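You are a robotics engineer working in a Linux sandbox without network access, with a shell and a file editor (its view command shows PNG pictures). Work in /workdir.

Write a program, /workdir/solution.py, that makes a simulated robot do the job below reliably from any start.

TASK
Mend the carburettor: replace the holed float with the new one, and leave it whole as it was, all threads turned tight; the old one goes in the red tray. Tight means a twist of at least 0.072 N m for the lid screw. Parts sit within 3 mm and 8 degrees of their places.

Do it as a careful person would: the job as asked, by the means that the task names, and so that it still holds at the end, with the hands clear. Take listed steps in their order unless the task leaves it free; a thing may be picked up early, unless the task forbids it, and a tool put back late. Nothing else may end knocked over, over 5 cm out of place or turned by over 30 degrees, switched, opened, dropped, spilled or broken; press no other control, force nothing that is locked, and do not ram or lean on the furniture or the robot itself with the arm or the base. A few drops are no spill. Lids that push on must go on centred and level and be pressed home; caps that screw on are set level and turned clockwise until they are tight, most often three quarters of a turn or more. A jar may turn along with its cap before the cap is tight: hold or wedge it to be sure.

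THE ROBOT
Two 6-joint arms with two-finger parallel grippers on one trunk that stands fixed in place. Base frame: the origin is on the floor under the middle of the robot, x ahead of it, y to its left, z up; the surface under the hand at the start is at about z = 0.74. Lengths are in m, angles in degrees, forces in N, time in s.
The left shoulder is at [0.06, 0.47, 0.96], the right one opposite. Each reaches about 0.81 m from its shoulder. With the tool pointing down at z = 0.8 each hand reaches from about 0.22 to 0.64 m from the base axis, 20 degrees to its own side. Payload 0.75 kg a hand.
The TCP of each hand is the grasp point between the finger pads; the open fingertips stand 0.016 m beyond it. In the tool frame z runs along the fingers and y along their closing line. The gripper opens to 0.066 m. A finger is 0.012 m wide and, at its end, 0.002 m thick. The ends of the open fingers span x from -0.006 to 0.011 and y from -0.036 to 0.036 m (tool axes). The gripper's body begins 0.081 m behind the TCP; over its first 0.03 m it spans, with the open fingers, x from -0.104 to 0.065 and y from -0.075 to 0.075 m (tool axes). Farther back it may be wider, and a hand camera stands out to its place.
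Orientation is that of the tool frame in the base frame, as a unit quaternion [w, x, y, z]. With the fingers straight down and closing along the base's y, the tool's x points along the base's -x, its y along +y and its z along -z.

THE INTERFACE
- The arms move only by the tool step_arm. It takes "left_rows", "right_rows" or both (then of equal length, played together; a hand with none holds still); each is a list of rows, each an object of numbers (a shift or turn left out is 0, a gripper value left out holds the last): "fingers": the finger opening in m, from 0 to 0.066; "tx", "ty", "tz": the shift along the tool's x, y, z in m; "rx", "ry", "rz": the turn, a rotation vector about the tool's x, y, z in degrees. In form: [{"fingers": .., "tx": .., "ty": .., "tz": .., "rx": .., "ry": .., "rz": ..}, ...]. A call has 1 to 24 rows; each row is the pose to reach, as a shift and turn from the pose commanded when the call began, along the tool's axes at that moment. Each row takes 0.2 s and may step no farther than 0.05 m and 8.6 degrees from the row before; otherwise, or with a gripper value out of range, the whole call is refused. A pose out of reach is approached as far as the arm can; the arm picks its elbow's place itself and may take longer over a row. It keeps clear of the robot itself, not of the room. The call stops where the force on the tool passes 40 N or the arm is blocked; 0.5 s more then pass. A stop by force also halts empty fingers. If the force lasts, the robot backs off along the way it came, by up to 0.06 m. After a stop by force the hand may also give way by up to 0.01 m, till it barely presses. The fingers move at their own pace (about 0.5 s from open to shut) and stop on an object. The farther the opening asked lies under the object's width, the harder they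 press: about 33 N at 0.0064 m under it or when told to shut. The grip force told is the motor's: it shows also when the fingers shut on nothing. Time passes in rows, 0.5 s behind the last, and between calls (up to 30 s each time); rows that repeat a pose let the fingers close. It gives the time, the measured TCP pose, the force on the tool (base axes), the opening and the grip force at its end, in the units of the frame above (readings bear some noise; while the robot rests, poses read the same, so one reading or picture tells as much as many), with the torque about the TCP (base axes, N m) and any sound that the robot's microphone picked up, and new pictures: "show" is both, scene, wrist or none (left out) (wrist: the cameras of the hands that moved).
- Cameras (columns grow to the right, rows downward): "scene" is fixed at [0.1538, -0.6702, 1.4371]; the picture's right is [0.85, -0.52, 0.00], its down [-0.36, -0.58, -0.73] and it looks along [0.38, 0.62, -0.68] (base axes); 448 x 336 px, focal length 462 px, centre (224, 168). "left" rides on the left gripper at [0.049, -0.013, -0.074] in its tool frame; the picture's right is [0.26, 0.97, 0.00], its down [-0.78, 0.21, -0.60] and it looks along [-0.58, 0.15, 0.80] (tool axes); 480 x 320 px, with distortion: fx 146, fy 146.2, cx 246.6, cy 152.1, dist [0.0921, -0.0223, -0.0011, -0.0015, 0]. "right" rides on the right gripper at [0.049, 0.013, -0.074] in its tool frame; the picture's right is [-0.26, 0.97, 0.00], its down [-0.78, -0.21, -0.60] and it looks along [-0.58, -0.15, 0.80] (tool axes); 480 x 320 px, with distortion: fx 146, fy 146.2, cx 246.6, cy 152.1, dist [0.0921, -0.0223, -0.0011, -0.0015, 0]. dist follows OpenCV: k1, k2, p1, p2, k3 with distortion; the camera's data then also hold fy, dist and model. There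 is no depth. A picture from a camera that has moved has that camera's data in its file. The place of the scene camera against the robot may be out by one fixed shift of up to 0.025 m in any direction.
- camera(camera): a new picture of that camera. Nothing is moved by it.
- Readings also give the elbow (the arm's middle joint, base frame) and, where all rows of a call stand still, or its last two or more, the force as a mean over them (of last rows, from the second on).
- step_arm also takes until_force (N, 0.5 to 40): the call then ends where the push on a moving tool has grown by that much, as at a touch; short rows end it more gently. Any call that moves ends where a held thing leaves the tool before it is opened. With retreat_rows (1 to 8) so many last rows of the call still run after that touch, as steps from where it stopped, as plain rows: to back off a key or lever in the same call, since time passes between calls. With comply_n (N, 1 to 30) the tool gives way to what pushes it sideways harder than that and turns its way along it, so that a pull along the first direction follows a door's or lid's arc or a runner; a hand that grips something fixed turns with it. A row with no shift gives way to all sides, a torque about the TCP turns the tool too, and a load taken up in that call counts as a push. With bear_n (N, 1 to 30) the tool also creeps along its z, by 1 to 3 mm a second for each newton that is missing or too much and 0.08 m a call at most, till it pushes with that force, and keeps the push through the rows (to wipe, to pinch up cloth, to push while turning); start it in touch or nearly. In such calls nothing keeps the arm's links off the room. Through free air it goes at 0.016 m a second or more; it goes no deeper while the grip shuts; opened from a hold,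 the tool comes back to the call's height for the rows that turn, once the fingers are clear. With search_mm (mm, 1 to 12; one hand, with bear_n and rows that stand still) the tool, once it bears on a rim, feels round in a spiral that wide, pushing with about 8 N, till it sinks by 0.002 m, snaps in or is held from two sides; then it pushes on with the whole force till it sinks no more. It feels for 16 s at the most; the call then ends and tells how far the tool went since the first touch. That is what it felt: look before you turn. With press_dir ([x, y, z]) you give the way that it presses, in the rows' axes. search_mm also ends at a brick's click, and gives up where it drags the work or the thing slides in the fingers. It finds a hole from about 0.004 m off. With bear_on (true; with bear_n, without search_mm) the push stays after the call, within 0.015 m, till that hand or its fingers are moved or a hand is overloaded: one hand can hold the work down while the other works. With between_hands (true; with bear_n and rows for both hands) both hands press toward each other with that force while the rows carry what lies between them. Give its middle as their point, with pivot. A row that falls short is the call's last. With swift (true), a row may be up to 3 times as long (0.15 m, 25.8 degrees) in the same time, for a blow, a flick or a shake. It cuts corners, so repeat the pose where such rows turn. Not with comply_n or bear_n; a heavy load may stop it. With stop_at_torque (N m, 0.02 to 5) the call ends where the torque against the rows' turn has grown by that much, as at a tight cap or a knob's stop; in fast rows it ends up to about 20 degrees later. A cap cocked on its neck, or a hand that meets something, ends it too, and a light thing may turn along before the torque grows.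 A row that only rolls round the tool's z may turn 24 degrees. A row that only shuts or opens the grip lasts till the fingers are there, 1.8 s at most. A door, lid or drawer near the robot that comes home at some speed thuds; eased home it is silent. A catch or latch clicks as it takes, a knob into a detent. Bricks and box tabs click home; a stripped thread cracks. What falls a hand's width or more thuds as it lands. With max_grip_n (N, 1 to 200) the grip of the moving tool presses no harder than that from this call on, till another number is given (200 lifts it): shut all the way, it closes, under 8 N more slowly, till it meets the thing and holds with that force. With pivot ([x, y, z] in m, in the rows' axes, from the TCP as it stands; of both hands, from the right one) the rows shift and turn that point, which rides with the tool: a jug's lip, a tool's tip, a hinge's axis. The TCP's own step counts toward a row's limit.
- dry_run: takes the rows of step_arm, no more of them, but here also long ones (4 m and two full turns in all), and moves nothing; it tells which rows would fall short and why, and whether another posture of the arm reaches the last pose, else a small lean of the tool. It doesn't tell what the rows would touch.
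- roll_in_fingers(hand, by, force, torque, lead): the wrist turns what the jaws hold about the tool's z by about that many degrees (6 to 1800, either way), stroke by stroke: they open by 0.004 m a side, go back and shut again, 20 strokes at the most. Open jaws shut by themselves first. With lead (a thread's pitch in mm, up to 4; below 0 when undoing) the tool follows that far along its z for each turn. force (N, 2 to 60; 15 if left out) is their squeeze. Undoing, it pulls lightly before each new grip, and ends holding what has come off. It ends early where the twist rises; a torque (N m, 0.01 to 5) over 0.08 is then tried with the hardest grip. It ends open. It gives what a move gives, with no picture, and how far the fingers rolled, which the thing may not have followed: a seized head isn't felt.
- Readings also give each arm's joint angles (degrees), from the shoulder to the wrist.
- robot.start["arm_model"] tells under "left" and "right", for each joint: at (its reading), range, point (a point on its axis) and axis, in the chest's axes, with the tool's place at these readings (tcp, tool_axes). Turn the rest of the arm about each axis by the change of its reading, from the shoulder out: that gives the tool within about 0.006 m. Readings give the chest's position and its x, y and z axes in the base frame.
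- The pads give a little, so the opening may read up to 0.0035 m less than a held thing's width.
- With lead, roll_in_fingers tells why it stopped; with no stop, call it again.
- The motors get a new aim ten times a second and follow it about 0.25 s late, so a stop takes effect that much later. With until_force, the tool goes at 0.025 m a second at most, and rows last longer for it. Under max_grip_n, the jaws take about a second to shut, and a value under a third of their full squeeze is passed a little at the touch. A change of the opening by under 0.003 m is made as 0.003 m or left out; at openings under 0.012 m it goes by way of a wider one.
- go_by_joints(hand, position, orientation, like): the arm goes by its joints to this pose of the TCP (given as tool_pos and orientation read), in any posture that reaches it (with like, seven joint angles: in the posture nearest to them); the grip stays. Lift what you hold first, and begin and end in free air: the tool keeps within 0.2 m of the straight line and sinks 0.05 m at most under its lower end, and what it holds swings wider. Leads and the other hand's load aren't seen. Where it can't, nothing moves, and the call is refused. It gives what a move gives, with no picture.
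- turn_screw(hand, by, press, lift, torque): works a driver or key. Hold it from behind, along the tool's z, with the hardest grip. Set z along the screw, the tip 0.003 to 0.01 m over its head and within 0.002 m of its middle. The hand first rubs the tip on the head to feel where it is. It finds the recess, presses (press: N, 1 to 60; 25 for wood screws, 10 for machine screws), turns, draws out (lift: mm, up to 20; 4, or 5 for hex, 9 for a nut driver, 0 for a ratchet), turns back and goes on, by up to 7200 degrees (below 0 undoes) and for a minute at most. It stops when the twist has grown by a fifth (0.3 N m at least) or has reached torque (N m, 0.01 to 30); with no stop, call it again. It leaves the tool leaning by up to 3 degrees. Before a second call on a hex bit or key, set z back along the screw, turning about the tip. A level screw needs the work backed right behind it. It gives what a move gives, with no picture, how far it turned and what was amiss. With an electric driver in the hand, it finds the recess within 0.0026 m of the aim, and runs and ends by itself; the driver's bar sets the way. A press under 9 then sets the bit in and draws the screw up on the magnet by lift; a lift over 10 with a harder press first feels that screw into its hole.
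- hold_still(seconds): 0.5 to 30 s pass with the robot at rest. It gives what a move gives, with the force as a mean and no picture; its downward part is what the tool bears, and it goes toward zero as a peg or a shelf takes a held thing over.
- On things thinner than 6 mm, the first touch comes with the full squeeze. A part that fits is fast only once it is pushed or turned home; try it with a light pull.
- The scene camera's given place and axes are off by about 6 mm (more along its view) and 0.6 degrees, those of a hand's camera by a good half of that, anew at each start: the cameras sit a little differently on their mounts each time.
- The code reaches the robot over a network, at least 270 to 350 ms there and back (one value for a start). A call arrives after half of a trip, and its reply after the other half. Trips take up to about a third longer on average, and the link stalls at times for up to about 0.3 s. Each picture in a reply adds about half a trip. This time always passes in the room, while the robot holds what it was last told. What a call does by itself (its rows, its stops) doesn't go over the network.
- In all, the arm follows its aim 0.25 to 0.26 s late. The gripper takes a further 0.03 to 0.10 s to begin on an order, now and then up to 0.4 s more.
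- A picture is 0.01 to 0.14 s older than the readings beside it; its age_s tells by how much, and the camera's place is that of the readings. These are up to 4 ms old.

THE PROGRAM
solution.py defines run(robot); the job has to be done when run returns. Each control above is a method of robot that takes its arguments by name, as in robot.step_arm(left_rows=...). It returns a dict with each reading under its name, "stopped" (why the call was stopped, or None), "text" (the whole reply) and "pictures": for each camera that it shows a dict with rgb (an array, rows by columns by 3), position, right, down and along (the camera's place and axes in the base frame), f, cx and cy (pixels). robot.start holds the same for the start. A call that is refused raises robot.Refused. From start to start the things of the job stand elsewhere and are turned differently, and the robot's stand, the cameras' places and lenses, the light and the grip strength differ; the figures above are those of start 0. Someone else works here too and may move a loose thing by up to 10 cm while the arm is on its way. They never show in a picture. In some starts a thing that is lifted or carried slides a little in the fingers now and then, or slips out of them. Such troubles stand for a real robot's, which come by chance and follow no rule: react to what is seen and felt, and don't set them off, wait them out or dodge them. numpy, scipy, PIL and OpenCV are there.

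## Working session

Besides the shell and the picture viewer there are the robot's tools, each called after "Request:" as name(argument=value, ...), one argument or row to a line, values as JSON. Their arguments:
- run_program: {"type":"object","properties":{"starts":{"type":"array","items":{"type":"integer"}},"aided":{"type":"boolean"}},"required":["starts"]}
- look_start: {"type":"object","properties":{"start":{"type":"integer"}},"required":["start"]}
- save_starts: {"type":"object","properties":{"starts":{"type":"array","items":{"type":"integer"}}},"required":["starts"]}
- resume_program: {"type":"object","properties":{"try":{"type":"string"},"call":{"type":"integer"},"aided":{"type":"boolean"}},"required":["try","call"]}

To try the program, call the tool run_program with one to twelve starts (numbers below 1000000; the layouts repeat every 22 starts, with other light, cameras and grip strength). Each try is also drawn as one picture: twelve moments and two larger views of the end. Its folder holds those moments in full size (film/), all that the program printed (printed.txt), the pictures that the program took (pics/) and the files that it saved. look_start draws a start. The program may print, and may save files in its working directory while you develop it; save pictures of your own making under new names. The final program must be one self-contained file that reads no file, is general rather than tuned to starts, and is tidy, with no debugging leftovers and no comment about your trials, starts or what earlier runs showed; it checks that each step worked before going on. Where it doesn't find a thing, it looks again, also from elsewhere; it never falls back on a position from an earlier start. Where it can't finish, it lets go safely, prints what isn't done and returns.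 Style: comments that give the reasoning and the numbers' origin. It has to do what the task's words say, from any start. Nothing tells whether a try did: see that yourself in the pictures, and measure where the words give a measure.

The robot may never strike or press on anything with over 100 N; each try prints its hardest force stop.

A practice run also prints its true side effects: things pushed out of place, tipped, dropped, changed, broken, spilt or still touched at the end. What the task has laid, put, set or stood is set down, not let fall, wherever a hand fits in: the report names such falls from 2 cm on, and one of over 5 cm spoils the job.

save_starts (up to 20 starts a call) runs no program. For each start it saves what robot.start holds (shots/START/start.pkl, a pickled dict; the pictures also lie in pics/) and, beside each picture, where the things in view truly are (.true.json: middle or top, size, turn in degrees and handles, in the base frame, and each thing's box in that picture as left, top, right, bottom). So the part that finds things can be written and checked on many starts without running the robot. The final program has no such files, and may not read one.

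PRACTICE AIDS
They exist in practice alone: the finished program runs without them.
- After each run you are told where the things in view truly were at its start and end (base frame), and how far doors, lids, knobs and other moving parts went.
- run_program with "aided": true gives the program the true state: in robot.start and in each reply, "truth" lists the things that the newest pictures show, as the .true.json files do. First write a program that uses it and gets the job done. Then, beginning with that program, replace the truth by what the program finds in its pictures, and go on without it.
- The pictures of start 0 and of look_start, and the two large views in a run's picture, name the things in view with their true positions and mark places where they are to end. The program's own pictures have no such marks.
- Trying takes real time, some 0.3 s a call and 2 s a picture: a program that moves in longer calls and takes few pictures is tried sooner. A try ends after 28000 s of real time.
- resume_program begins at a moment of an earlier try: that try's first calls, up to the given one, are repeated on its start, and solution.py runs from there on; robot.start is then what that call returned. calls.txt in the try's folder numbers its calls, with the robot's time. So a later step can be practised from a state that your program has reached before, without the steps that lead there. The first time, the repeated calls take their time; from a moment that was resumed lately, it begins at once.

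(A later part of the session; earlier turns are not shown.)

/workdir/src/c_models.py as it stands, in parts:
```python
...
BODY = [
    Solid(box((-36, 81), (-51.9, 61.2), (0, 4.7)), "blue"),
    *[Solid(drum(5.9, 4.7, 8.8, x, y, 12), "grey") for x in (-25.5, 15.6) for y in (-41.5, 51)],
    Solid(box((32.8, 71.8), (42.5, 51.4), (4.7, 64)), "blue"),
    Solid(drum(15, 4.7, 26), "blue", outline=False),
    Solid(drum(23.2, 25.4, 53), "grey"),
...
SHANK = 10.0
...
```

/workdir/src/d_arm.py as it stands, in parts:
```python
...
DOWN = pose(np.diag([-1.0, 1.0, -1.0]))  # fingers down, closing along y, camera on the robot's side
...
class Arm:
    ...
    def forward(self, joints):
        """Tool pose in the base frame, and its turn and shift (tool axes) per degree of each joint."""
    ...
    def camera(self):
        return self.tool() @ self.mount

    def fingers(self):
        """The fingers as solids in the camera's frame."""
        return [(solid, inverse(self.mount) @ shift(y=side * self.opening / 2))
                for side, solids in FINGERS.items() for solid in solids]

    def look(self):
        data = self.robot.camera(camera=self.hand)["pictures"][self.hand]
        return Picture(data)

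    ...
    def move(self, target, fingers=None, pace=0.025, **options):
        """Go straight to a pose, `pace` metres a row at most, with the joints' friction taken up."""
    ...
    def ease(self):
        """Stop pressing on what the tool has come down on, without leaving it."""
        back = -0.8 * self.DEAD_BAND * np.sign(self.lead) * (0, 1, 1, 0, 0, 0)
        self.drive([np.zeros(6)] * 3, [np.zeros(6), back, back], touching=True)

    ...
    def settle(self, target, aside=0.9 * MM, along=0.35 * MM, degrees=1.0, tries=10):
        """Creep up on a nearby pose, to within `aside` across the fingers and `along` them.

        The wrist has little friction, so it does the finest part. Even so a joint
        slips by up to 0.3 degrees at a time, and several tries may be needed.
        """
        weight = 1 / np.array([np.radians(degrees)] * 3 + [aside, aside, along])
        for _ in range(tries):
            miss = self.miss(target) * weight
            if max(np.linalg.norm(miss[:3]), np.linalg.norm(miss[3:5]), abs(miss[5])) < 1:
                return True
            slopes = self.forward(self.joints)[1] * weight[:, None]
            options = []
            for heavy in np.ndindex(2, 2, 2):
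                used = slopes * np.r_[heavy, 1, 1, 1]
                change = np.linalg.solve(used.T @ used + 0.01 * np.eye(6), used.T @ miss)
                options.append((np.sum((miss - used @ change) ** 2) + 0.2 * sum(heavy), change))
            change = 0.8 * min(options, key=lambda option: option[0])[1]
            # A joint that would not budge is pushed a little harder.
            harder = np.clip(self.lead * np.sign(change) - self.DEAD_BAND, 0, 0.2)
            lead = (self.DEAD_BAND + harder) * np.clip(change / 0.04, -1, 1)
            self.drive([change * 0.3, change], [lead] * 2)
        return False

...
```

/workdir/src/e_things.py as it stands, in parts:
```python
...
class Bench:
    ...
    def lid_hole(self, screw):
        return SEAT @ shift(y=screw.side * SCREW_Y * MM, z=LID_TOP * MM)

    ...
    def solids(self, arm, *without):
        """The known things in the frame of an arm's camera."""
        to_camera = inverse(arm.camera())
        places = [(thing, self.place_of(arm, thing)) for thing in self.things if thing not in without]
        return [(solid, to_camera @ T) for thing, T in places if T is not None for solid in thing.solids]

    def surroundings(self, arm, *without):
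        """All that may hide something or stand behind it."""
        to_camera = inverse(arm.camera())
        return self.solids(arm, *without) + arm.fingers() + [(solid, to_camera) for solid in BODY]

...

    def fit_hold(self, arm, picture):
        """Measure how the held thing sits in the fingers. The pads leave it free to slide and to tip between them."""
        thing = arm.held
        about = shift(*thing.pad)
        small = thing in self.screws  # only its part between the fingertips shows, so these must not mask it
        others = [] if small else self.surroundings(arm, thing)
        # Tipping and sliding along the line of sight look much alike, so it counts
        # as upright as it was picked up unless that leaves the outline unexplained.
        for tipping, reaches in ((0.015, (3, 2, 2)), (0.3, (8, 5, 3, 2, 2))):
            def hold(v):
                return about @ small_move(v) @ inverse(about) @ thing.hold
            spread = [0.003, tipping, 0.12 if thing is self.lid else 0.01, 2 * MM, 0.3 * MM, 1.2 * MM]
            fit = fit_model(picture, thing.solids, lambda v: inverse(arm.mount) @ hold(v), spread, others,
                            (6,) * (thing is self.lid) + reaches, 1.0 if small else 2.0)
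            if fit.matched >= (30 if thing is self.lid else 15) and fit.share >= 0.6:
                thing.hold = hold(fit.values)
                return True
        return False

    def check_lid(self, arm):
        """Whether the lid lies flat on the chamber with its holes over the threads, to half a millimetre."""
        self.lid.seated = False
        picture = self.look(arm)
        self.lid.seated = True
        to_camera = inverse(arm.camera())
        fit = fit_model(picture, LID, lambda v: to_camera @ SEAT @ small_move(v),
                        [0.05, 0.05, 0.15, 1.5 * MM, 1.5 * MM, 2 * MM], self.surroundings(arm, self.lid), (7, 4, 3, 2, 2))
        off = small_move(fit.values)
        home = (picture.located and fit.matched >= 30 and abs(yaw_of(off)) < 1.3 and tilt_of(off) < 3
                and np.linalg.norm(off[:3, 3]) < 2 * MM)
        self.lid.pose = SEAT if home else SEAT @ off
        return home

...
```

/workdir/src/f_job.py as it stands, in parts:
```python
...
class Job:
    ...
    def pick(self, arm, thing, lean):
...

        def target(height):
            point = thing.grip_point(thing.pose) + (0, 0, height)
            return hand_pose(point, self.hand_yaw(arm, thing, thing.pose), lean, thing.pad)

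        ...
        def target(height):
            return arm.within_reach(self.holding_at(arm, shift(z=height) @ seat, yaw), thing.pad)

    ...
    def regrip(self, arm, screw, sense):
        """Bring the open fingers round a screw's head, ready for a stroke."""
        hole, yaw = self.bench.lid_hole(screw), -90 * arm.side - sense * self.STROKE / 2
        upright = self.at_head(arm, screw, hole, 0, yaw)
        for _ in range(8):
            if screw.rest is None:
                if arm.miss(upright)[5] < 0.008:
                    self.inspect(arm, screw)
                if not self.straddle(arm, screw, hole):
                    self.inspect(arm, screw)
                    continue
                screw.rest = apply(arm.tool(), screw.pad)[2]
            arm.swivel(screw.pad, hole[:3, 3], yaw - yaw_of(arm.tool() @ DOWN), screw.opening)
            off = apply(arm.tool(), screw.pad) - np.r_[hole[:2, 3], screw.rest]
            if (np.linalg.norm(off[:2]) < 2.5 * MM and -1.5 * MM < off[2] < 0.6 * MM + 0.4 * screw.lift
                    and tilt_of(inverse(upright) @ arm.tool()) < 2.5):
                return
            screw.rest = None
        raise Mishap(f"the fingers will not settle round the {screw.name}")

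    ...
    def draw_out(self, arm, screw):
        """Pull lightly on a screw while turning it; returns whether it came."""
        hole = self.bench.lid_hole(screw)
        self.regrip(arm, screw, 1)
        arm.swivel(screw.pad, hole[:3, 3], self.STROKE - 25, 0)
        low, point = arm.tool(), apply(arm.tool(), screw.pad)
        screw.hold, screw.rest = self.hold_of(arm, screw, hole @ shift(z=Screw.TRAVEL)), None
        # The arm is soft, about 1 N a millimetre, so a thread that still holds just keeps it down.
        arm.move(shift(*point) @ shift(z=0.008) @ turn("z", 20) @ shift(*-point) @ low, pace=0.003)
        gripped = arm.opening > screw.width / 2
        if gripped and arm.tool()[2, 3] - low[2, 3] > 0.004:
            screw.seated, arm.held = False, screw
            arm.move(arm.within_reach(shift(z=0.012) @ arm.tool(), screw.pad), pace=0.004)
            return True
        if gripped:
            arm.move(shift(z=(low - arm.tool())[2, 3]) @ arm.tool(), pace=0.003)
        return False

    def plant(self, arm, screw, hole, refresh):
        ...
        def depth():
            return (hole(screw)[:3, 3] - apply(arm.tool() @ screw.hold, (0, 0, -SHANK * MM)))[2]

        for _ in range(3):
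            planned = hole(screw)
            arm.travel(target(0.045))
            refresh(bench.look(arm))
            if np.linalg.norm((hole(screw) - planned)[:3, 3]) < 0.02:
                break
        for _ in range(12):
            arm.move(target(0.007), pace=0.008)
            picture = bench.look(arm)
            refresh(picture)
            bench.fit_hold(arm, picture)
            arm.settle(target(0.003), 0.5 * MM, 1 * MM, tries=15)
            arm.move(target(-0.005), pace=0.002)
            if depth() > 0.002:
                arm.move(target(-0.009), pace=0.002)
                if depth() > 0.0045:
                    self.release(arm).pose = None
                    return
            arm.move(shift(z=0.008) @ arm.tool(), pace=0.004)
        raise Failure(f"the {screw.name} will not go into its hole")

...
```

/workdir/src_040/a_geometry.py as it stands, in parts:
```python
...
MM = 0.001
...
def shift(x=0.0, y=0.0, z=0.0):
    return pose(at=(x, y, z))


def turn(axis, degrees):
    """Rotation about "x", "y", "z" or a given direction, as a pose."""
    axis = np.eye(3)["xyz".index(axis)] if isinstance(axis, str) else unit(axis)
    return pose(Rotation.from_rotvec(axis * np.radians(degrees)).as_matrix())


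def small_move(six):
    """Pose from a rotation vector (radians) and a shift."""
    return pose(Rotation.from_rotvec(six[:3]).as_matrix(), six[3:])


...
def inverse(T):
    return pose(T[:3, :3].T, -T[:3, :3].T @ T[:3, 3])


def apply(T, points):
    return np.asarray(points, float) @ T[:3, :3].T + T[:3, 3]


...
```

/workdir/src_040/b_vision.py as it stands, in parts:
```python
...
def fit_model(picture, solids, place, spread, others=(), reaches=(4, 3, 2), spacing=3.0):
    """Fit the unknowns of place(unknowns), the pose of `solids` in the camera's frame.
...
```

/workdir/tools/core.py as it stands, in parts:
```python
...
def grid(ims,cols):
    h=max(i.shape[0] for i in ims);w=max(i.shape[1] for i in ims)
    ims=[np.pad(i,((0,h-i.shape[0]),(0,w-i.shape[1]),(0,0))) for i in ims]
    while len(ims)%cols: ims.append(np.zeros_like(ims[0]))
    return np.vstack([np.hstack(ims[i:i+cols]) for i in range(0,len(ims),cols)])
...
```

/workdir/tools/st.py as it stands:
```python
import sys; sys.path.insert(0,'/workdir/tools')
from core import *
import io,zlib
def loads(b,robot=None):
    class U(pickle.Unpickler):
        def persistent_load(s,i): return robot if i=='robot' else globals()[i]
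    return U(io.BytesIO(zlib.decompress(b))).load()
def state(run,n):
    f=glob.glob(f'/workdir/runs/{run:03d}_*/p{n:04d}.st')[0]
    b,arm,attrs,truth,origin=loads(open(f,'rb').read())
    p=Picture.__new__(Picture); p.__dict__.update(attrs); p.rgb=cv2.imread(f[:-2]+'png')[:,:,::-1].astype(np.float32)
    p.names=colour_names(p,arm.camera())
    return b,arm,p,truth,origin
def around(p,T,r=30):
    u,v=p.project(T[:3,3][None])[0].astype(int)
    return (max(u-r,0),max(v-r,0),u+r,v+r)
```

```bash
cd /workdir/tools && cat > t10.py <<'E'
from st import *
for r,n in ((46,143),(46,145),(40,269),(40,271),(40,418),(40,420),(40,533),(40,542),(40,548),(40,583),(40,581)):
  try: b,arm,p,truth,o=state(r,n)
  except Exception as e: print(n,e); continue
  thing=arm.held
  if thing is None: continue
  about=shift(*thing.pad)
  pt=apply(thing.hold,(0,0,thing.grip_height))
  h0=shift(*pt)@DOWN@shift(z=-thing.grip_height)
  print(r,n,(pt*1000).round(1))
  for err in (0,-12,12):
    h=shift(*pt)@turn('y',err)@DOWN@shift(z=-thing.grip_height)
    out=[]
    for oth in (0,1):
      others=[] if not oth else b.solids(arm,thing)+[(s,inverse(arm.camera())) for s in BODY]
      for tipping,reaches in ((0.015,(3,2,2)),(0.2,(4,3,2,2))):
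        hold=lambda v: about@small_move(v)@inverse(about)@h
        f=fit_model(p,thing.solids,lambda v:inverse(arm.mount)@hold(v),[.003,tipping,.01,2*MM,.3*MM,1.2*MM],others,reaches,1.0)
        T=hold(f.values); out.append(f"{f.matched}/{f.seen} t{np.degrees(np.arctan2(-T[0,2],-T[2,2])):.0f} tip{(apply(T,(0,0,-.01))*1000).round(1)}")
    print('  ',err,' | '.join(out))
E
python t10.py
```

```text
46 143 [ 2.8  0.  10.6]
   0 31/46 t-0 tip[ 2.8 -0.  24.1] | 27/45 t-1 tip[ 2.7 -0.  24.2] | 31/46 t-0 tip[ 2.7  0.  24.1] | 27/45 t-1 tip[ 2.8 -0.  24.2]
   -12 30/40 t-12 tip[ 0.2 -0.3 23. ] | 26/39 t-10 tip[ 1.1 -0.1 23.9] | 31/40 t-12 tip[ 0.2 -0.3 23. ] | 26/39 t-9 tip[ 1.2 -0.1 23.9]
   12 29/52 t12 tip[ 5.1 -0.1 23.4] | 29/47 t-1 tip[ 2.9 -0.1 24. ] | 29/52 t12 tip[ 4.6 -0.1 23.7] | 30/47 t-1 tip[ 2.9 -0.  24. ]
46 145 [ 2.8  0.  10.6]
   0 25/46 t0 tip[ 3.  -0.  24.1] | 26/45 t2 tip[ 3.3 -0.  24.2] | 36/47 t0 tip[ 3.2 -0.1 23.8] | 37/48 t2 tip[ 3.2 -0.  24. ]
   -12 30/40 t-12 tip[ 0.2 -0.3 23.1] | 27/39 t-10 tip[ 0.8 -0.  24.1] | 30/40 t-12 tip[ 0.2 -0.3 23. ] | 27/39 t-10 tip[ 0.8 -0.  24.1]
   12 26/52 t12 tip[ 4.9 -0.  23.8] | 34/50 t7 tip[ 4.  -0.  23.8] | 31/51 t12 tip[ 4.6 -0.1 23.8] | 42/48 t3 tip[ 3.4 -0.1 23.8]
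40 269 [ 2.  0. 12.]
   0 30/46 t0 tip[ 2.2 -0.1 25.2] | 37/47 t3 tip[ 2.5 -0.3 24.7] | 30/46 t0 tip[ 2.2 -0.1 25.2] | 37/47 t4 tip[ 2.4 -0.2 24.8]
   -12 32/40 t-12 tip[-0.6 -0.3 24.4] | 31/40 t-11 tip[-0.5 -0.3 24.4] | 32/40 t-12 tip[-0.6 -0.3 24.3] | 31/40 t-11 tip[-0.6 -0.3 24.4]
   12 26/51 t12 tip[ 4.1 -0.2 24.7] | 36/47 t4 tip[ 2.5 -0.2 24.7] | 28/51 t12 tip[ 3.9 -0.2 24.9] | 37/47 t4 tip[ 2.5 -0.2 24.7]
40 271 [ 2.  0. 12.]
   0 31/46 t-0 tip[ 2.  -0.1 25.4] | 31/45 t1 tip[ 2.  -0.1 25.2] | 32/46 t0 tip[ 2.2 -0.1 25.3] | 38/47 t4 tip[ 2.5 -0.3 24.9]
   -12 32/40 t-12 tip[-0.7 -0.3 24.5] | 32/40 t-12 tip[-0.6 -0.3 24.5] | 31/40 t-12 tip[-0.7 -0.2 24.6] | 30/40 t-15 tip[-1.  -0.1 24.9]
   12 33/51 t12 tip[ 4.4  0.  25.1] | 37/51 t15 tip[ 4.6 -0.  24.9] | 40/51 t12 tip[ 4.4  0.  25.4] | 38/51 t11 tip[ 4.3  0.  25.4]
40 418 [ 2.3  0.  11.9]
   0 34/46 t0 tip[ 3.3 -0.  25.9] | 32/40 t-14 tip[ 0.6  0.  25.6] | 31/40 t0 tip[ 3.5 -0.  25.6] | 24/33 t-12 tip[ 0.7 -0.1 25.2]
   -12 32/41 t-12 tip[ 0.8  0.1 25.8] | 33/40 t-15 tip[ 0.3  0.1 25.6] | 24/33 t-12 tip[ 0.6 -0.1 25.4] | 24/31 t-7 tip[ 1.9  0.  25.8]
   12 30/51 t12 tip[ 5.8  0.1 25.9] | 31/45 t1 tip[ 3.7  0.  25.8] | 28/44 t12 tip[ 5.4  0.2 25.9] | 31/39 t5 tip[ 3.9 -0.1 25.5]
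420 list index out of range
40 533 [ 2.   0.  12.8]
   0 34/46 t-0 tip[ 3.  -0.  27.2] | 33/45 t-1 tip[ 2.9 -0.  27.1] | 33/44 t-0 tip[ 3.  -0.1 27. ] | 33/44 t0 tip[ 3.  -0.1 27. ]
   -12 13/40 t-12 tip[-2.2 -0.2 25.8] | 14/38 t-16 tip[-2.8 -0.2 25.3] | 13/37 t-12 tip[-2.2 -0.1 26. ] | 18/36 t-20 tip[-3.5 -0.2 25.2]
   12 31/50 t12 tip[ 5.7  0.1 26.9] | 34/45 t-1 tip[ 3.1 -0.  27. ] | 32/49 t12 tip[ 5.4  0.  26.9] | 33/43 t1 tip[ 3.1 -0.1 26.9]
40 542 [ 3.1 -0.  13.5]
   0 32/45 t-0 tip[ 2.9  0.  27.6] | 30/44 t0 tip[ 3.   0.  27.5] | 33/43 t0 tip[ 2.8  0.  27.4] | 32/42 t1 tip[ 3.  -0.  27.5]
   -12 24/39 t-12 tip[ 0.4  0.1 27.5] | 24/43 t-3 tip[ 2.7  0.  27.6] | 27/37 t-12 tip[ 0.4  0.  27.3] | 27/37 t-10 tip[ 0.9  0.1 27.4]
   12 30/49 t12 tip[ 5.   0.1 27.5] | 30/44 t1 tip[ 3.  -0.  27.6] | 31/47 t12 tip[ 5.   0.1 27.5] | 32/42 t1 tip[ 3.1 -0.  27.5]
40 548 [ 3.   0.  13.8]
   0 30/45 t-0 tip[ 2.8  0.  27.7] | 27/44 t-1 tip[ 2.9 -0.  27.7] | 32/43 t0 tip[ 2.8  0.  27.7] | 32/43 t1 tip[ 2.8  0.  27.7]
   -12 21/39 t-12 tip[ 0.4  0.1 27.6] | 26/43 t-3 tip[ 2.6 -0.  27.7] | 25/37 t-12 tip[ 0.3  0.1 27.5] | 30/42 t-0 tip[ 2.7  0.  27.7]
   12 31/50 t12 tip[ 5.3  0.1 27.6] | 32/44 t1 tip[ 3.  -0.  27.7] | 29/48 t12 tip[ 5.1  0.1 27.6] | 30/42 t1 tip[ 2.9 -0.  27.7]
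40 583 [ 3.8  0.  13.2]
   0 27/45 t-0 tip[ 3.7  0.  27.5] | 27/45 t-1 tip[ 3.6  0.  27.4] | 27/45 t-0 tip[ 3.7  0.  27.5] | 27/45 t-1 tip[ 3.7  0.  27.4]
   -12 21/39 t-12 tip[ 1.1  0.2 27.4] | 24/38 t-15 tip[ 0.5  0.1 27.2] | 21/39 t-12 tip[ 1.1  0.2 27.4] | 25/38 t-14 tip[ 0.7  0.1 27.3]
   12 31/50 t12 tip[ 5.6  0.2 27.3] | 28/45 t-0 tip[ 3.7  0.  27.5] | 27/50 t12 tip[ 6.   0.2 27.4] | 28/45 t-0 tip[ 3.6  0.  27.5]
40 581 [ 3.8  0.  13.2]
   0 29/45 t-0 tip[ 3.7  0.  27.5] | 30/45 t-1 tip[ 3.6  0.  27.4] | 29/45 t-0 tip[ 3.7  0.  27.5] | 30/45 t-1 tip[ 3.6  0.  27.4]
   -12 23/39 t-12 tip[ 1.2  0.1 27.4] | 24/40 t-5 tip[ 2.7  0.1 27.4] | 22/39 t-12 tip[ 1.2  0.1 27.3] | 24/38 t-14 tip[ 0.8  0.1 27.3]
   12 26/50 t12 tip[ 6.   0.2 27.5] | 29/45 t-0 tip[ 3.6  0.  27.6] | 25/50 t12 tip[ 6.   0.2 27.4] | 29/45 t-1 tip[ 3.6  0.  27.6]
```

```bash
cd /workdir && python - <<'E'
import re
def sub(f,a,b):
    s=open(f).read(); assert s.count(a)==1,(f,a,s.count(a)); open(f,'w').write(s.replace(a,b))
sub('src/d_arm.py','back = -0.8 * self.DEAD_BAND','back = -0.3 * self.DEAD_BAND')
sub('src/d_arm.py','''                return True
            slopes = self.forward(self.joints)[1]''','''                return True
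            if np.abs(miss / weight)[:3].max() > 0.06 or np.abs(miss / weight)[3:].max() > 0.008:
                self.move(target, pace=0.006)
                continue
            slopes = self.forward(self.joints)[1]''')
sub('src/f_job.py','0.6 * MM + 0.4 * screw.lift','0.6 * MM + screw.lift')
sub('src/f_job.py','''        hole = self.bench.lid_hole(screw)
        self.regrip(arm, screw, 1)
''','''        hole = self.bench.lid_hole(screw)
        screw.rest = None  # the fingers creep up with the head; from the lid they get the whole of it
        self.regrip(arm, screw, 1)
''')
s=open('src/e_things.py').read()
a=s.index('    def fit_hold'); b=s.index('    def check_lid')
s=s[:a]+'''    def fit_hold(self, arm, picture):
        """Measure how the held thing sits in the fingers. The pads leave it free to slide and to tip between them."""
        thing = arm.held
        about = shift(*thing.pad)
        # Tipping and sliding along the line of sight look much alike, so it counts
        # as upright as it was picked up unless that leaves the outline unexplained.
        stages = [(0.015, (3, 2, 2)), (0.3, (8, 5, 3, 2, 2))]
        others, spacing, needed = self.surroundings(arm, thing), 2.0, 15
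        if thing in self.screws:
            # It is too small for its tipping to show, and the fingers' rough hulls would mask it.
            stages, others, spacing = stages[:1], others[:-len(arm.fingers())], 1.0
        if thing is self.lid:
            stages, needed = [(tipping, (6,) + reaches) for tipping, reaches in stages], 30

        def hold(v):
            return about @ small_move(v) @ inverse(about) @ thing.hold

        for tipping, reaches in stages:
            spread = [0.003, tipping, 0.12 if thing is self.lid else 0.01, 2 * MM, 0.3 * MM, 1.2 * MM]
            fit = fit_model(picture, thing.solids, lambda v: inverse(arm.mount) @ hold(v), spread, others, reaches, spacing)
            if fit.matched >= needed and fit.share >= 0.6:
                thing.hold = hold(fit.values)
                return True
        return False

'''+s[b:]
s=s.replace("return self.solids(arm, *without) + arm.fingers() + [(solid, to_camera) for solid in BODY]","return self.solids(arm, *without) + [(solid, to_camera) for solid in BODY] + arm.fingers()")
open('src/e_things.py','w').write(s)
sub('src/f_job.py','''        def target(height):
            T = shift(*hole(screw)[:3, 3]) @ shift(z=height + SHANK * MM)
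''','''        def target(height, aside=0.0):
            T = shift(*hole(screw)[:3, 3]) @ shift(y=aside, z=height + SHANK * MM)
''')
sub('src/f_job.py','''        for _ in range(12):
            arm.move(target(0.007), pace=0.008)
            picture = bench.look(arm)
            refresh(picture)
            bench.fit_hold(arm, picture)
            arm.settle(target(0.003), 0.5 * MM, 1 * MM, tries=15)
            arm.move(target(-0.005), pace=0.002)
            if depth() > 0.002:
                arm.move(target(-0.009), pace=0.002)
''','''        # The pads fix the screw's tip crosswise, but along them it may have tipped unseen.
        for aside in MM * np.array([0, 0, 1, -1, 0, 2, -2, 1, -1, 3, -3, 0, 4, -4, 2, -2]):
            arm.move(target(0.007), pace=0.008)
            picture = bench.look(arm)
            refresh(picture)
            bench.fit_hold(arm, picture)
            arm.settle(target(0.003, aside), 0.5 * MM, 1 * MM, tries=15)
            arm.move(target(-0.005, aside), pace=0.002)
            if depth() > 0.002:
                arm.move(target(-0.009, aside), pace=0.002)
''')
E
python tools/mk.py runs/045_start0/cp02_23.st
```

```text
(no output)
```

Request:
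resume_program(
  try="045_start0",
  call=23,
  aided=true,
)

```text
start 0: the program ran to its end; ended at 1534 s after 741 calls; force stops 0; side effects: none; picture: runs/047_start0/film.png
truly, at the start (base frame, m): new float middle [0.333, -0.094, 0.766], turned -22.0 degrees; float chamber lid middle [0.433, -0.14, 0.821], turned -90.0 degrees; lid screw middle [0.433, -0.171, 0.806], turned -90.0 degrees; red tray top [0.479, 0.005, 0.744], turned -81.0 degrees; red tray middle [0.479, 0.005, 0.751], turned 99.0 degrees; cross screwdriver middle [0.312, -0.281, 0.755], turned 67.0 degrees; screw block middle [0.494, -0.257, 0.746], turned -110.0 degrees; carburettor leaflet middle [0.652, -0.156, 0.873], turned -89.0 degrees; finned head middle [0.348, -0.5, 0.755], turned -90.0 degrees; new barrel middle [0.506, -0.515, 0.778], turned -90.0 degrees
truly, at the end (base frame, m): new float middle [0.433, -0.139, 0.795], turned -34.0 degrees; float chamber lid middle [0.433, -0.14, 0.821], turned -89.0 degrees; holed float middle [0.477, 0.002, 0.77], turned -85.0 degrees; red tray top [0.479, 0.005, 0.744], turned -81.0 degrees; cross screwdriver middle [0.312, -0.281, 0.755], turned 67.0 degrees; finned head middle [0.348, -0.5, 0.755], turned -90.0 degrees; head nut middle [0.276, -0.61, 0.754], turned -90.0 degrees; brass washer middle [0.328, -0.61, 0.757], turned -90.0 degrees; head nut middle [0.276, -0.657, 0.754], turned -90.0 degrees; new barrel middle [0.506, -0.515, 0.778], turned -90.0 degrees; brass washer middle [0.328, -0.657, 0.757], turned -90.0 degrees; screw block middle [0.494, -0.258, 0.746], turned -108.0 degrees; head nut middle [0.276, -0.704, 0.754], turned -90.0 degrees; brass washer middle [0.328, -0.704,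 0.757], turned -90.0 degrees; small parts board middle [0.303, -0.735, 0.751], turned -90.0 degrees; head nut middle [0.276, -0.751, 0.754], turned -90.0 degrees
 1239  look r [  0.6  34.2 122. ] yaw 90 lean 0.3 170/176 True corr [-0.2  0.  -0.3] 0.2
 637   1242  look r [  0.7  34.4 101.3] yaw 90 lean 0.2 177/177 True corr [-0.   0.   0.5] 0.1
 637   1242  lift 4.0 expected 3.5 left screw est [ 0.  31.  70.3] y0 t0 ERR [ 0.  -0.   0.3] true y-44 t0
 637   1242  > wind right left screw -1 18
 639   1246   straddle True [-0.4 -1.4  2.6]
 679   1339  look r [ -0.   33.7 100.9] yaw 90 lean 0.3 171/173 True corr [-0.1  0.2  0.6] 0.2
 679   1339  lift 1.0 expected 0.4 left screw est [ 0.  31.  67.3] y0 t0 ERR [ 0.  -0.   0.3] true y-178 t0
 679   1339  > wind right left screw -1 4
 681   1344   straddle True [-2.  -2.5  2.8]
 693   1369  look r [ -0.7  34.9 104.9] yaw 90 lean 0.3 175/177 True corr [-0.2  0.2  0.3] 0.2
 693   1369  lift 0.5 expected 0.3 left screw est [ 0.  31.  66.8] y0 t0 ERR [ 0.  -0.   0.8] true y-50 t0
 693   1369  > wind right left screw -1 8
 696   1375   straddle True [-1.2 -1.7  2.6]
 709   1402   look r [  0.2  34.4 102.7] yaw 90 lean 0.2 175/176 True corr [-0.2  0.1  0.2] 0.2
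 709   1402   lift 0.6 expected 0.0 left screw est [ 0.  31.  66.9] y0 t0 ERR [ 0.  -0.   0.9] true y-55 t0
 711   1407   straddle True [1.5 0.3 3.1]
 722   1430   look r [  0.4  34.6 101.9] yaw 90 lean 0.3 171/176 True corr [-0.1  0.1  0.4] 0.2
 722   1430   lift 0.5 expected 0.1 left screw est [ 0.  31.  66.8] y0 t0 ERR [ 0.  -0.   0.8] true y-56 t0
 724   1435   straddle True [1.  0.1 3.2]
 727   1439     wound 32.6 left screw est [ 0.  31.  66.3] y0 t0 ERR [ 0.  -0.   0.3] true y-57 t0
 727   1439  > wind right left screw -1 6
 734   1456   look r [  1.1  33.4 101.7] yaw 90 lean 0.2 176/178 True corr [-0.1 -0.   0.5] 0.2
 734   1456   lift 0.0 expected 0.2 left screw est [ 0.  31.  66.3] y0 t0 ERR [ 0.  -0.   0.3] true y-58 t0
 738   1463   straddle True [0.2 0.1 3.1]
 749   1496   look r [  0.4  33.3 101.8] yaw 90 lean 0.0 176/178 True corr [-0.1 -0.2  0.5] 0.2
 749   1496   lift 0.5 expected 0.0 left screw est [ 0.  31.  66.8] y0 t0 ERR [ 0.  -0.   0.8] true y-61 t0
 751   1501   straddle True [2.2 1.5 3.7]
 756   1517     wound 33.2 left screw est [ 0.  31.  66.3] y0 t0 ERR [ 0.  -0.   0.3] true y-62 t0
 760   1524  look r [  1.4  35.4 103.6] yaw 90 lean 0.5 175/178 True corr [-0.2 -0.1  0.4] 0.1
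 760   1524  lift 0.0 expected 0.2 left screw est [ 0.  31.  66.3] y0 t0 ERR [ 0.  -0.   0.3] true y-62 t0
 760   1524  ===== 12 put the screw block back
 760   1524  DONE
 760   1524  > free_hand
 762   1528  > park right
```

```bash
cd /workdir; grep -v " look " runs/047_start0/printed.txt | cut -c1-170 | head -150
```

```text
  23      0  ===== 2 take the right screw out
  28     46  lift -0.2 expected 0.0 right screw est [  0.  -31.   66.1] y0 t0 ERR [0.  0.  0.1] true y-90 t0
  28     46  > wind right right screw 1 3
  32     53   straddle True [-1.3 -0.8  3.4]
  39     77     wound 33.0 right screw est [  0.  -31.   66.3] y0 t0 ERR [ 0.   0.  -0.7] true y171 t0
  39     77  > wind right right screw 1 9
  61    128  lift 1.8 expected 2.1 right screw est [  0.  -31.   68.1] y0 t0 ERR [ 0.   0.  -0.9] true y-125 t0
  61    128  > wind right right screw 1 12
  63    132   straddle True [-2.1  0.   3.6]
  91    196  lift 3.7 expected 3.5 right screw est [  0. -31.  70.] y0 t0 ERR [ 0.  0. -0.] true y-168 t0
  94    202  straddle True [-0.4 -1.   3.3]
  98    210  draw True 0.0077 [ -3.1 -28.2 105. ] yaw 129 lean 0.4
  98    210  > plant right right screw  
 102    217   spot True screw block est [  60.4 -118.2    7.1] y70 t0 ERR [-0.6 -1.2  1.1] true y-110 t0
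 104    220   spot True screw block est [  60.7 -118.8    8.6] y70 t0 ERR [-0.3 -1.8  2.6] true y-110 t0
 104    220   hold True [ 2.7 -0.1  9.6] right screw est [  53.3 -135.5   26.1] y-19 t1 ERR [ 0.3 -1.5  1.1] true y-124 t1
 114    234   peck from [0.  0.3 7.9] to [-1.3 -1.  -1.4]
 115    236   peck from [-1.3 -1.   2.6] to [-0.7 -0.5  0.7]
 115    236   > release right
 117    239  ===== 3 take the left screw out
 123    249  lift 0.2 expected 0.0 left screw est [ 0.  31.  66.5] y0 t0 ERR [ 0.  -0.   0.5] true y-90 t0
 123    249  > wind right left screw 1 3
 125    254   straddle True [-0.9 -0.4  2.6]
 132    278     wound 33.0 left screw est [ 0.  31.  66.3] y0 t0 ERR [ 0.  -0.  -0.7] true y-36 t0
 132    278  > wind right left screw 1 9
 145    306   lift 1.3 expected 1.4 left screw est [ 0.  31.  67.6] y0 t0 ERR [ 0.  -0.   0.6] true y-43 t0
 148    312   straddle True [ 0.1 -0.8  2.9]
 162    342  lift 2.0 expected 2.2 left screw est [ 0.  31.  68.3] y0 t0 ERR [ 0.  -0.   0.3] true y34 t0
 162    342  > wind right left screw 1 11
 170    354   straddle True [0.5 0.4 2.7]
 191    401   lift 3.6 expected 3.4 left screw est [ 0.  31.  69.9] y0 t0 ERR [ 0.  -0.  -0.1] true y17 t0
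 195    408   straddle True [-1.2 -0.3  2.6]
 202    421   lift 3.6 expected 3.5 left screw est [ 0.  31.  69.9] y0 t0 ERR [ 0.  -0.  -0.1] true y105 t0
 209    432   straddle True [-0.7 -1.2  2.6]
 217    447  lift 3.9 expected 3.5 left screw est [ 0.  31.  70.2] y0 t0 ERR [ 0.  -0.   0.2] true y-80 t0
 220    453  straddle True [0.7 0.4 2.7]
 224    462  draw True 0.008 [ -2.3  36.1 107.8] yaw 128 lean 1.4
 224    462  > plant right left screw  
 228    469   spot True screw block est [  61.4 -119.2    8.5] y69 t0 ERR [ 0.4 -1.2  2.5] true y-111 t0
 230    472   spot True screw block est [  61.1 -119.3    8.3] y69 t0 ERR [ 0.1 -1.3  2.3] true y-111 t0
 230    472   hold True [4.2 0.  9.7] left screw est [  67.4 -101.2   27.4] y-19 t0 ERR [-0.6 -1.2  0.4] true y-42 t0
 234    479   peck from [ 0.3 -0.2  7.7] to [-0.7 -0.3 -0.8]
 235    480   peck from [-0.7 -0.3  3.2] to [0.6 0.2 0.8]
 235    480   > release right
 237    484  ===== 4 lift the lid off
 237    484  > move_aside lid 
 237    484   free [ -35. -130.    4.]
 237    484   > pick right lid 0
 247    501    grip 0.0224 33.1 [ 0.7  2.3 92.2] yaw 90 lean 0.2 [ 2.3  0.  11.2]
 248    505   > set_aside right 
 248    505    free [ -35. -130.    4.]
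 252    511    free [-100.  150.    4.]
 256    518    free [-140.  -25.    4.]
 260    525    free [  15. -220.    4.]
 264    533    free [-150.  175.    4.]
 268    542    free [-60. 120.   4.]
 272    548    free [-150.  120.    4.]
 276    554    free [ -65. -230.    4.]
 280    563    free [-175.  -85.    4.]
 284    569    free [ -35. -125.    4.]
 288    576    > set_down right  90.0
 290    583     lowered -0.3 miss [ 0.9 -1.6 -0.3]
 290    583     > release right
 292    587  ===== 5 put the holed float in the red tray
 292    587  > pick right holed float 16
 304    606   unsettled 4 [-0.6 -1.2 -1.5] [ 0.3 -0.2  0.3]
 305    608   grip 0.0102 32.9 [-1.8  0.9 77.6] yaw 41 lean 15.6 [1.4 0.  7.5]
 306    611  > put_in_tray right
 310    618   spot True red tray est [ 47.4 144.8   8. ] y-81 t0 ERR [ 1.4 -0.2 -3. ] true y99 t0
 310    618   > set_down right  47.76200668571503
 313    624    lowered 3.1 miss [-1.4 -0.4  3.6]
 313    624    > release right
 315    628  ===== 6 put the new float in the chamber
 315    628  > pick right new float 0
 319    635   spot True new float est [-100.2   46.1   24.5] y37 t0 ERR [-0.2  0.1 -1.5] true y-22 t0
 321    638   spot True new float est [-99.9  45.8  25.4] y37 t0 ERR [ 0.1 -0.2 -0.6] true y-22 t0
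 329    650   unsettled 4 [-0.5 -0.8 -3.6] [ 0.1 -0.2  0. ]
 330    652   grip 0.0102 33.2 [-100.1   46.8   44.7] yaw 53 lean 0.4 [0.7 0.  5.4]
 331    655  > fit_in right  0.034 41.057452184735205
 335    662   hold True [ 1.3 -0.2  4.9] new float est [ -1.   -0.6 113.8] y25 t0 ERR [ 0.   0.4 -0.2] true y-34 t1
 337    664   hold True [ 1.5 -0.2  4.9] new float est [-0.5 -0.6 97. ] y25 t0 ERR [-0.5 -0.6  1. ] true y-34 t1
 345    680   lowered 1.0 miss [ 1.4 -0.3  1. ]
 345    680   > release right
 347    684  ===== 7 put the lid back on
 347    684  > pick right lid 0
 351    691   spot True lid est [ -37.1 -125.    20.2] y1 t0 ERR [-1.1 -1.  -0.8] true y-89 t0
 353    695   spot True lid est [ -37.  -124.7   20.3] y1 t0 ERR [-1.  -0.7 -0.7] true y-89 t0
 359    704   grip 0.0221 32.8 [ -35.5 -121.1   32.1] yaw 91 lean 0.7 [ 3.7  0.  11.8]
 360    707  > fit_in right  0.004 
 364    714   hold True [ 3.1 -0.3 10.4] lid est [  1.8  -1.5 109.4] y0 t0 ERR [-0.2  0.5 -0.6] true y-90 t1
 366    716   hold True [ 4.  -0.4  9.5] lid est [-1.6  0.4 91. ] y-1 t1 ERR [ 0.4 -0.6 -0. ] true y-90 t0
 371    724   lowered 0.1 miss [-0.2  0.2  0.1]
 371    724   > release right
 375    730  lid check True lid est [ 0.  0. 81.] y0 t0 ERR [0. 0. 0.] true y-90 t0
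 375    730  ===== 8 put the left screw back
 379    737  spot True screw block est [  59.9 -119.1    8.4] y70 t0 ERR [-0.1 -1.1  2.4] true y-110 t0
 381    740  spot True screw block est [  59.5 -119.4    7.9] y69 t0 ERR [-0.5 -1.4  1.9] true y-110 t0
 389    752  straddle True [-0.8 -0.1  1.1]
 390    754  grip 0.0077 32.6 [ 65.2 -99.8  29.1] yaw 91 lean 0.4 [2.7 0.  8.8]
 391    756  > plant right left screw  
 397    766   hold True [2.6 0.  9.2] left screw est [-1.4 32.3 82.3] y69 t0 ERR [-0.4 -0.7  0.3] true y-45 t6
 400    772   peck from [-0.1 -0.4  7.5] to [ 0.6 -1.  -0.7]
 401    773   peck from [ 0.6 -1.   3.3] to [ 0.7 -0.9  3.2]
 401    773   > release right
 403    777  ===== 9 put the right screw back
 407    785  spot True screw block est [  58.9 -119.3    7.9] y70 t0 ERR [-0.1 -0.3  1.9] true y-110 t0
 409    788  spot True screw block est [  59.1 -119.4    7.7] y70 t0 ERR [ 0.1 -0.4  1.7] true y-110 t0
 412    794  straddle True [1.5 0.9 1.7]
 413    796  grip 0.0077 33.2 [  53.8 -132.7   29.3] yaw 90 lean 0.3 [3.7 0.  9.2]
 414    798  > plant right right screw  
 420    808   hold True [3.9 0.1 9.4] right screw est [ -0.6 -32.4  80.6] y70 t0 ERR [ 0.4 -0.4  0.6] true y-123 t4
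 431    823   peck from [0.2 0.5 7.6] to [-0.5 -0.4 -0.1]
 432    825   peck from [-0.5 -0.4  3.9] to [-0.2 -0.5  3.8]
 432    825   > release right
 434    829  ===== 10 tighten the right screw
 437    832  lift 3.8 expected 3.5 right screw est [  0.  -31.   70.1] y0 t0 ERR [0.  0.  0.1] true y-124 t0
 437    832  > wind right right screw -1 18
 439    836   straddle True [-0.8 -2.2  3. ]
 458    878   lift 2.8 expected 2.3 right screw est [  0.  -31.   69.1] y0 t0 ERR [0.  0.  0.1] true y-20 t0
 465    889   straddle True [-0.9 -1.9  3. ]
 472    902   lift 2.5 expected 2.6 right screw est [  0.  -31.   68.8] y0 t0 ERR [ 0.   0.  -0.2] true y-109 t0
 475    908   straddle True [-0.6 -0.   3.4]
 496    954   lift 0.6 expected 1.1 right screw est [  0.  -31.   66.9] y0 t0 ERR [ 0.   0.  -0.1] true y-95 t0
 498    959   straddle True [0.4 0.1 3.8]
 506    974  lift 0.7 expected 0.3 right screw est [  0. -31.  67.] y0 t0 ERR [ 0.  0. -0.] true y89 t0
 506    974  > wind right right screw -1 4
 508    978   straddle True [2.6 0.9 4. ]
 517    996   lift -0.2 expected 0.4 right screw est [  0.  -31.   66.1] y0 t0 ERR [ 0.   0.  -0.9] true y-87 t0
 519   1001   straddle True [ 0.  -0.3  2.7]
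 526   1014   lift 0.5 expected 0.0 right screw est [  0.  -31.   66.8] y0 t0 ERR [0.  0.  0.8] true y-118 t0
 531   1022   straddle True [-0.6  0.4  2.8]
 537   1032  lift 0.0 expected 0.3 right screw est [  0.  -31.   66.3] y0 t0 ERR [0.  0.  0.3] true y-119 t0
 537   1032  > wind right right screw -1 8
 541   1040   straddle True [-0.2 -1.   3. ]
 550   1058   lift 0.2 expected 0.0 right screw est [  0.  -31.   66.5] y0 t0 ERR [0.  0.  0.5] true y-121 t0
 553   1063   straddle True [ 0.9 -0.4  2.9]
 562   1081   lift -0.2 expected 0.0 right screw est [  0.  -31.   66.1] y0 t0 ERR [0.  0.  0.1] true y-122 t0
 565   1087   straddle True [-0.1  0.6  3.1]
 574   1105   lift 0.1 expected 0.0 right screw est [  0.  -31.   66.4] y0 t0 ERR [0.  0.  0.4] true y-122 t0
 577   1111   straddle True [-0.7 -1.   2.8]
 584   1124   lift 0.3 expected 0.0 right screw est [  0.  -31.   66.6] y0 t0 ERR [0.  0.  0.6] true y-123 t0
 588   1131   straddle True [-1.  -1.3  2.8]
 591   1135     wound 33.1 right screw est [  0.  -31.   66.3] y0 t0 ERR [0.  0.  0.3] true y-123 t0
 591   1135  > wind right right screw -1 6
 596   1144   lift -0.2 expected 0.1 right screw est [  0.  -31.   66.1] y0 t0 ERR [0.  0.  0.1] true y-123 t0
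 598   1148   straddle True [0.6 0.3 2.8]
 607   1173   lift -0.2 expected 0.0 right screw est [  0.  -31.   66.1] y0 t0 ERR [0.  0.  0.1] true y-125 t0
 609   1178   straddle True [-0.4  0.3  2.8]
 616   1194   lift -0.1 expected 0.0 right screw est [  0.  -31.   66.2] y0 t0 ERR [0.  0.  0.2] true y-126 t0
 620   1201   straddle True [1.5 1.2 2.8]
```

View /workdir/runs/047_start0/film.png

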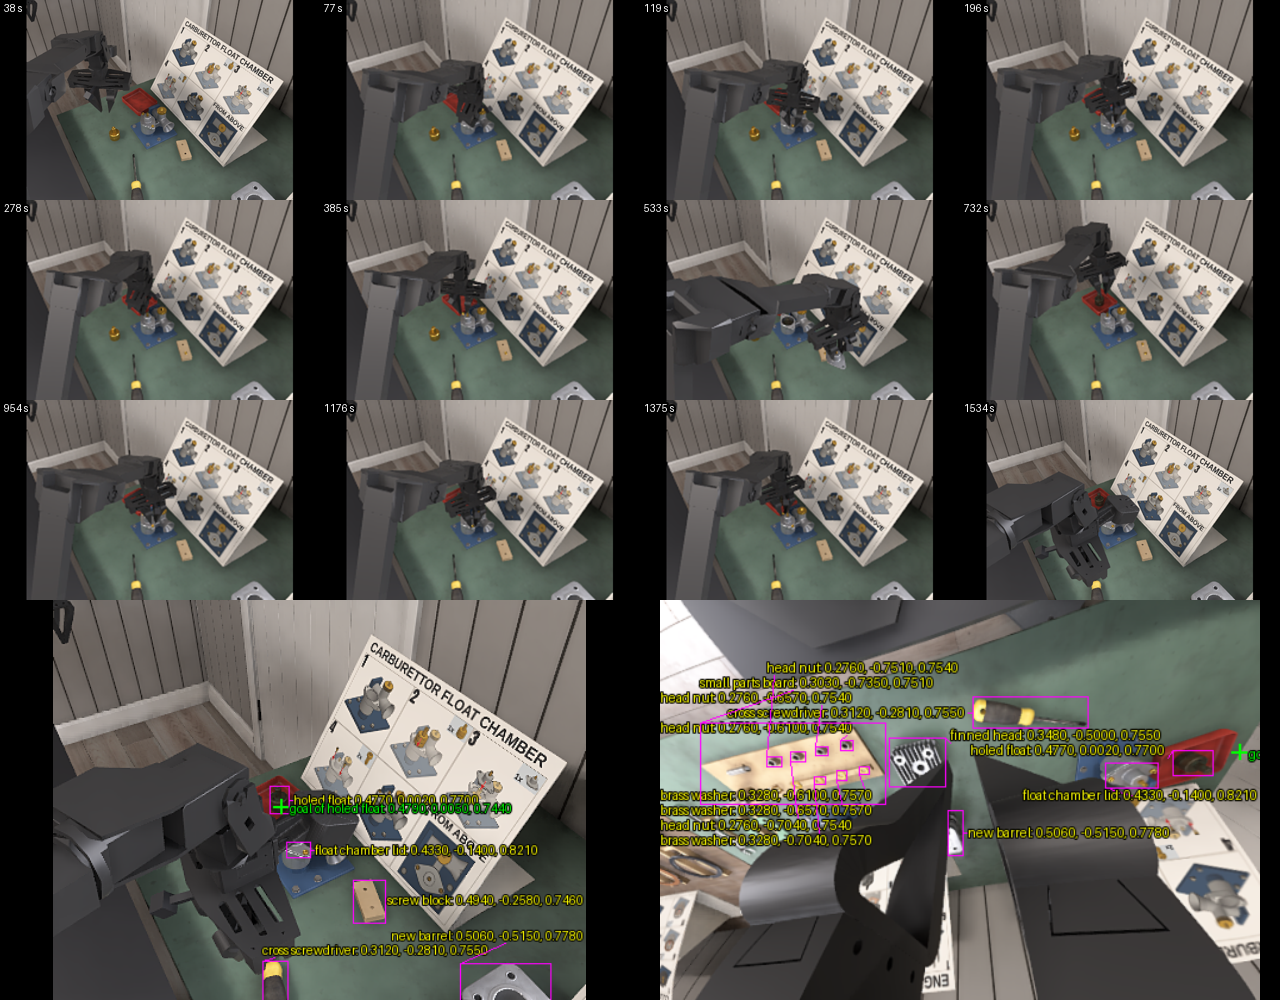

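```bash
cd /workdir && ls -l --time-style=full-iso runs/047_start0/*.st | awk '{print $7,$9}' | sed 's/\.[0-9]* .*\// /' | sort | awk 'NR%6==1' | tr '\n' ';'; echo; ls -ld --time-style=full-iso runs/0* | awk '{print $7,$9}' | sed 's/\.[0-9]* / /' | tr '\n' ';'; echo; sed -n '150,$p' <(grep -v " look " runs/047_start0/printed.txt) | cut -c1-150 | head -12; head -30 runs/047_start0/calls.txt | cut -c1-200; nproc; uptime
```

```text
11:26:56 cp02_23.st;11:33:12 p0104.st;11:37:34 p0191.st;11:39:41 p0240.st;11:41:11 p0268.st;11:42:37 cp05_292.st;11:43:44 p0321.st;11:45:18 p0364.st;11:46:28 p0395.st;11:47:39 p0420.st;11:51:55 p0506.st;11:55:08 p0574.st;11:58:48 p0631.st;12:05:13 p0722.st;
00:27:38 runs/002_start1;00:30:35 runs/003_start0;00:35:02 runs/004_start1;00:35:05 runs/004_start12;00:34:59 runs/004_start2;00:34:54 runs/004_start6;01:15:41 runs/005_start0;01:37:02 runs/006_start0;01:43:52 runs/007_start0;01:58:16 runs/008_start0;02:27:37 runs/009_start0;03:02:22 runs/010_start0;03:12:26 runs/011_start0;03:41:50 runs/012_start0;04:03:23 runs/013_start0;04:07:49 runs/014_start0;04:30:23 runs/015_start0;05:06:59 runs/016_start0;05:37:52 runs/017_start0;05:45:32 runs/018_start0;05:51:00 runs/019_start0;06:05:03 runs/020_start0;06:19:31 runs/021_start0;06:26:45 runs/022_start0;06:34:32 runs/023_start0;06:39:54 runs/024_start0;06:57:32 runs/025_start0;07:27:27 runs/026_start0;08:04:47 runs/027_start0;08:13:47 runs/028_start0;08:25:20 runs/029_start0;08:27:26 runs/030_start0;08:27:48 runs/030_start1;08:27:49 runs/030_start12;08:27:27 runs/030_start2;08:27:50 runs/030_start22;08:27:05 runs/030_start23;08:27:05 runs/030_start24;08:27:05 runs/030_start28;08:27:06 runs/030_start34;08:27:28 runs/030_start44;08:27:26 runs/030_start45;08:27:48 runs/030_start6;08:30:38 runs/031_start0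;08:33:09 runs/032_start0;08:37:59 runs/033_start0;08:42:34 runs/034_start0;08:46:20 runs/035_start0;08:50:37 runs/036_start0;09:00:38 runs/037_start0;09:29:22 runs/038_start44;09:48:46 runs/039_start0;10:40:22 runs/040_start0;10:48:35 runs/041_start0;10:53:31 runs/042_start0;10:58:05 runs/043_start0;11:02:38 runs/044_start0;11:10:36 runs/045_start0;11:18:40 runs/046_start0;12:08:33 runs/047_start0;
 620   1201   straddle True [1.5 1.2 2.8]
 627   1226     wound 32.6 right screw est [  0.  -31.   66.3] y0 t0 ERR [0.  0.  0.3] true y-129 t0
 631   1232  lift -0.1 expected 0.0 right screw est [  0.  -31.   66.2] y0 t0 ERR [0.  0.  0.2] true y-129 t0
 631   1232  ===== 11 tighten the left screw
 637   1242  lift 4.0 expected 3.5 left screw est [ 0.  31.  70.3] y0 t0 ERR [ 0.  -0.   0.3] true y-44 t0
 637   1242  > wind right left screw -1 18
 639   1246   straddle True [-0.4 -1.4  2.6]
 679   1339  lift 1.0 expected 0.4 left screw est [ 0.  31.  67.3] y0 t0 ERR [ 0.  -0.   0.3] true y-178 t0
 679   1339  > wind right left screw -1 4
 681   1344   straddle True [-2.  -2.5  2.8]
 693   1369  lift 0.5 expected 0.3 left screw est [ 0.  31.  66.8] y0 t0 ERR [ 0.  -0.   0.8] true y-50 t0
 693   1369  > wind right left screw -1 8
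1 4.1 s step_arm
2 7.1 s step_arm
3 8.4 s step_arm
4 8.6 s camera
5 10.2 s step_arm
6 10.5 s camera
7 12.1 s step_arm
8 12.4 s camera
9 13.0 s camera
10 16.5 s step_arm
11 16.8 s camera
12 20.1 s step_arm
13 21.7 s step_arm
14 22.1 s camera
15 24.0 s step_arm
16 26.9 s step_arm
17 27.2 s camera
18 30.6 s step_arm
19 30.9 s camera
20 34.5 s step_arm
21 34.8 s camera
22 38.4 s step_arm
23 38.7 s camera
24 41.5 s step_arm
25 43.4 s step_arm
26 43.7 s camera
27 46.0 s step_arm
28 46.2 s camera
29 47.7 s step_arm
30 49.1 s step_arm
2
 12:09:10 up 14:04,  0 users,  load average: 0.02, 0.01, 0.00
```

```bash
cd /workdir/tools && grep -n " look " ../runs/047_start0/printed.txt | sed -n '20,36p' | cut -c1-130; cat > t11.py <<'E'
from st import *
import sys
run=int(sys.argv[1]); ims=[]
for n in map(int,sys.argv[2:]):
    b,arm,p,truth,o=state(run,n)
    m=cv2.resize((b.bare*200).astype(np.uint8)[::-1,::-1],None,fx=3,fy=3,interpolation=cv2.INTER_NEAREST)
    ims+= [p.rgb[:,:,::-1].astype(np.uint8), cv2.cvtColor(m,cv2.COLOR_GRAY2BGR)]
cv2.imwrite('/workdir/view/a.png',grid(ims,4))
E
python t11.py 47 240 252 256 260 264 268
```

```text
73: 260    525    look r [-141.7  -24.4  145.2] yaw 90 lean 0.3 97/106 True corr [-0.2  0.1  0.1] 0.1
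75: 264    533    look r [  14.6 -217.2  145.9] yaw 90 lean 0.7 43/48 True corr [-0.4 -0.3 -0.6] 0.4
77: 268    542    look r [-146.1  179.7  151.2] yaw 89 lean 1.0 27/31 True corr [ 0.2 -0.2  0.2] 0.3
79: 272    548    look r [-59.7 122.4 148.1] yaw 90 lean 0.1 87/101 True corr [-0.2 -0.1  0.5] 0.2
81: 276    554    look r [-151.1  122.4  149. ] yaw 90 lean 0.1 86/119 True corr [-0.2  0.2  0.2] 0.1
83: 280    563    look r [ -70.2 -229.2  143.2] yaw 90 lean 1.2 63/72 True corr [-0.3 -0.1 -0.6] 0.3
85: 284    569    look r [-173.8  -82.7  146.6] yaw 90 lean 0.5 47/50 True corr [-0.1  0.2 -0.1] 0.1
87: 288    576    look r [ -35.8 -123.7  144.8] yaw 90 lean 0.6 33/34 True corr [ 0.1 -0.1 -0.3] 0.1
93: 296    594   look r [ -2.4   2.5 153.9] yaw 41 lean 16.1 176/179 True corr [-0.2  0.2 -0.1] 0.1
94: 298    597   look r [  0.5   0.7 106.2] yaw 41 lean 16.1 185/192 True corr [-0.1  0.  -0.1] 0.1
98: 310    618   look r [ 50.6 146.8 128.9] yaw 48 lean 15.5 34/35 True corr [-0.1  1.3 -0.8] 0.3
105: 319    635   look r [-101.    49.   126.3] yaw 54 lean 0.2 87/98 True corr [-0.3  0.2 -0. ] 0.2
107: 321    638   look r [-101.3   46.5   74.9] yaw 53 lean 0.1 88/103 True corr [ 0.1  0.4 -0.1] 0.2
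112: 335    662   look r [ -0.    0.4 132.7] yaw 41 lean 0.6 125/130 True corr [-0.1  0.2 -0.2] 0.1
114: 337    664   look r [  0.6   0.6 115.9] yaw 41 lean 0.7 130/135 True corr [-0.6 -0.3 -0.5] 0.2
120: 351    691   look r [ -35.9 -124.1  110.2] yaw 90 lean 0.5 97/108 True corr [-0.3 -0.3 -0.4] 0.2
122: 353    695   look r [ -39.9 -122.5   56.9] yaw 91 lean 0.6 93/108 True corr [-0.1  0.1 -0.3] 0.2
```

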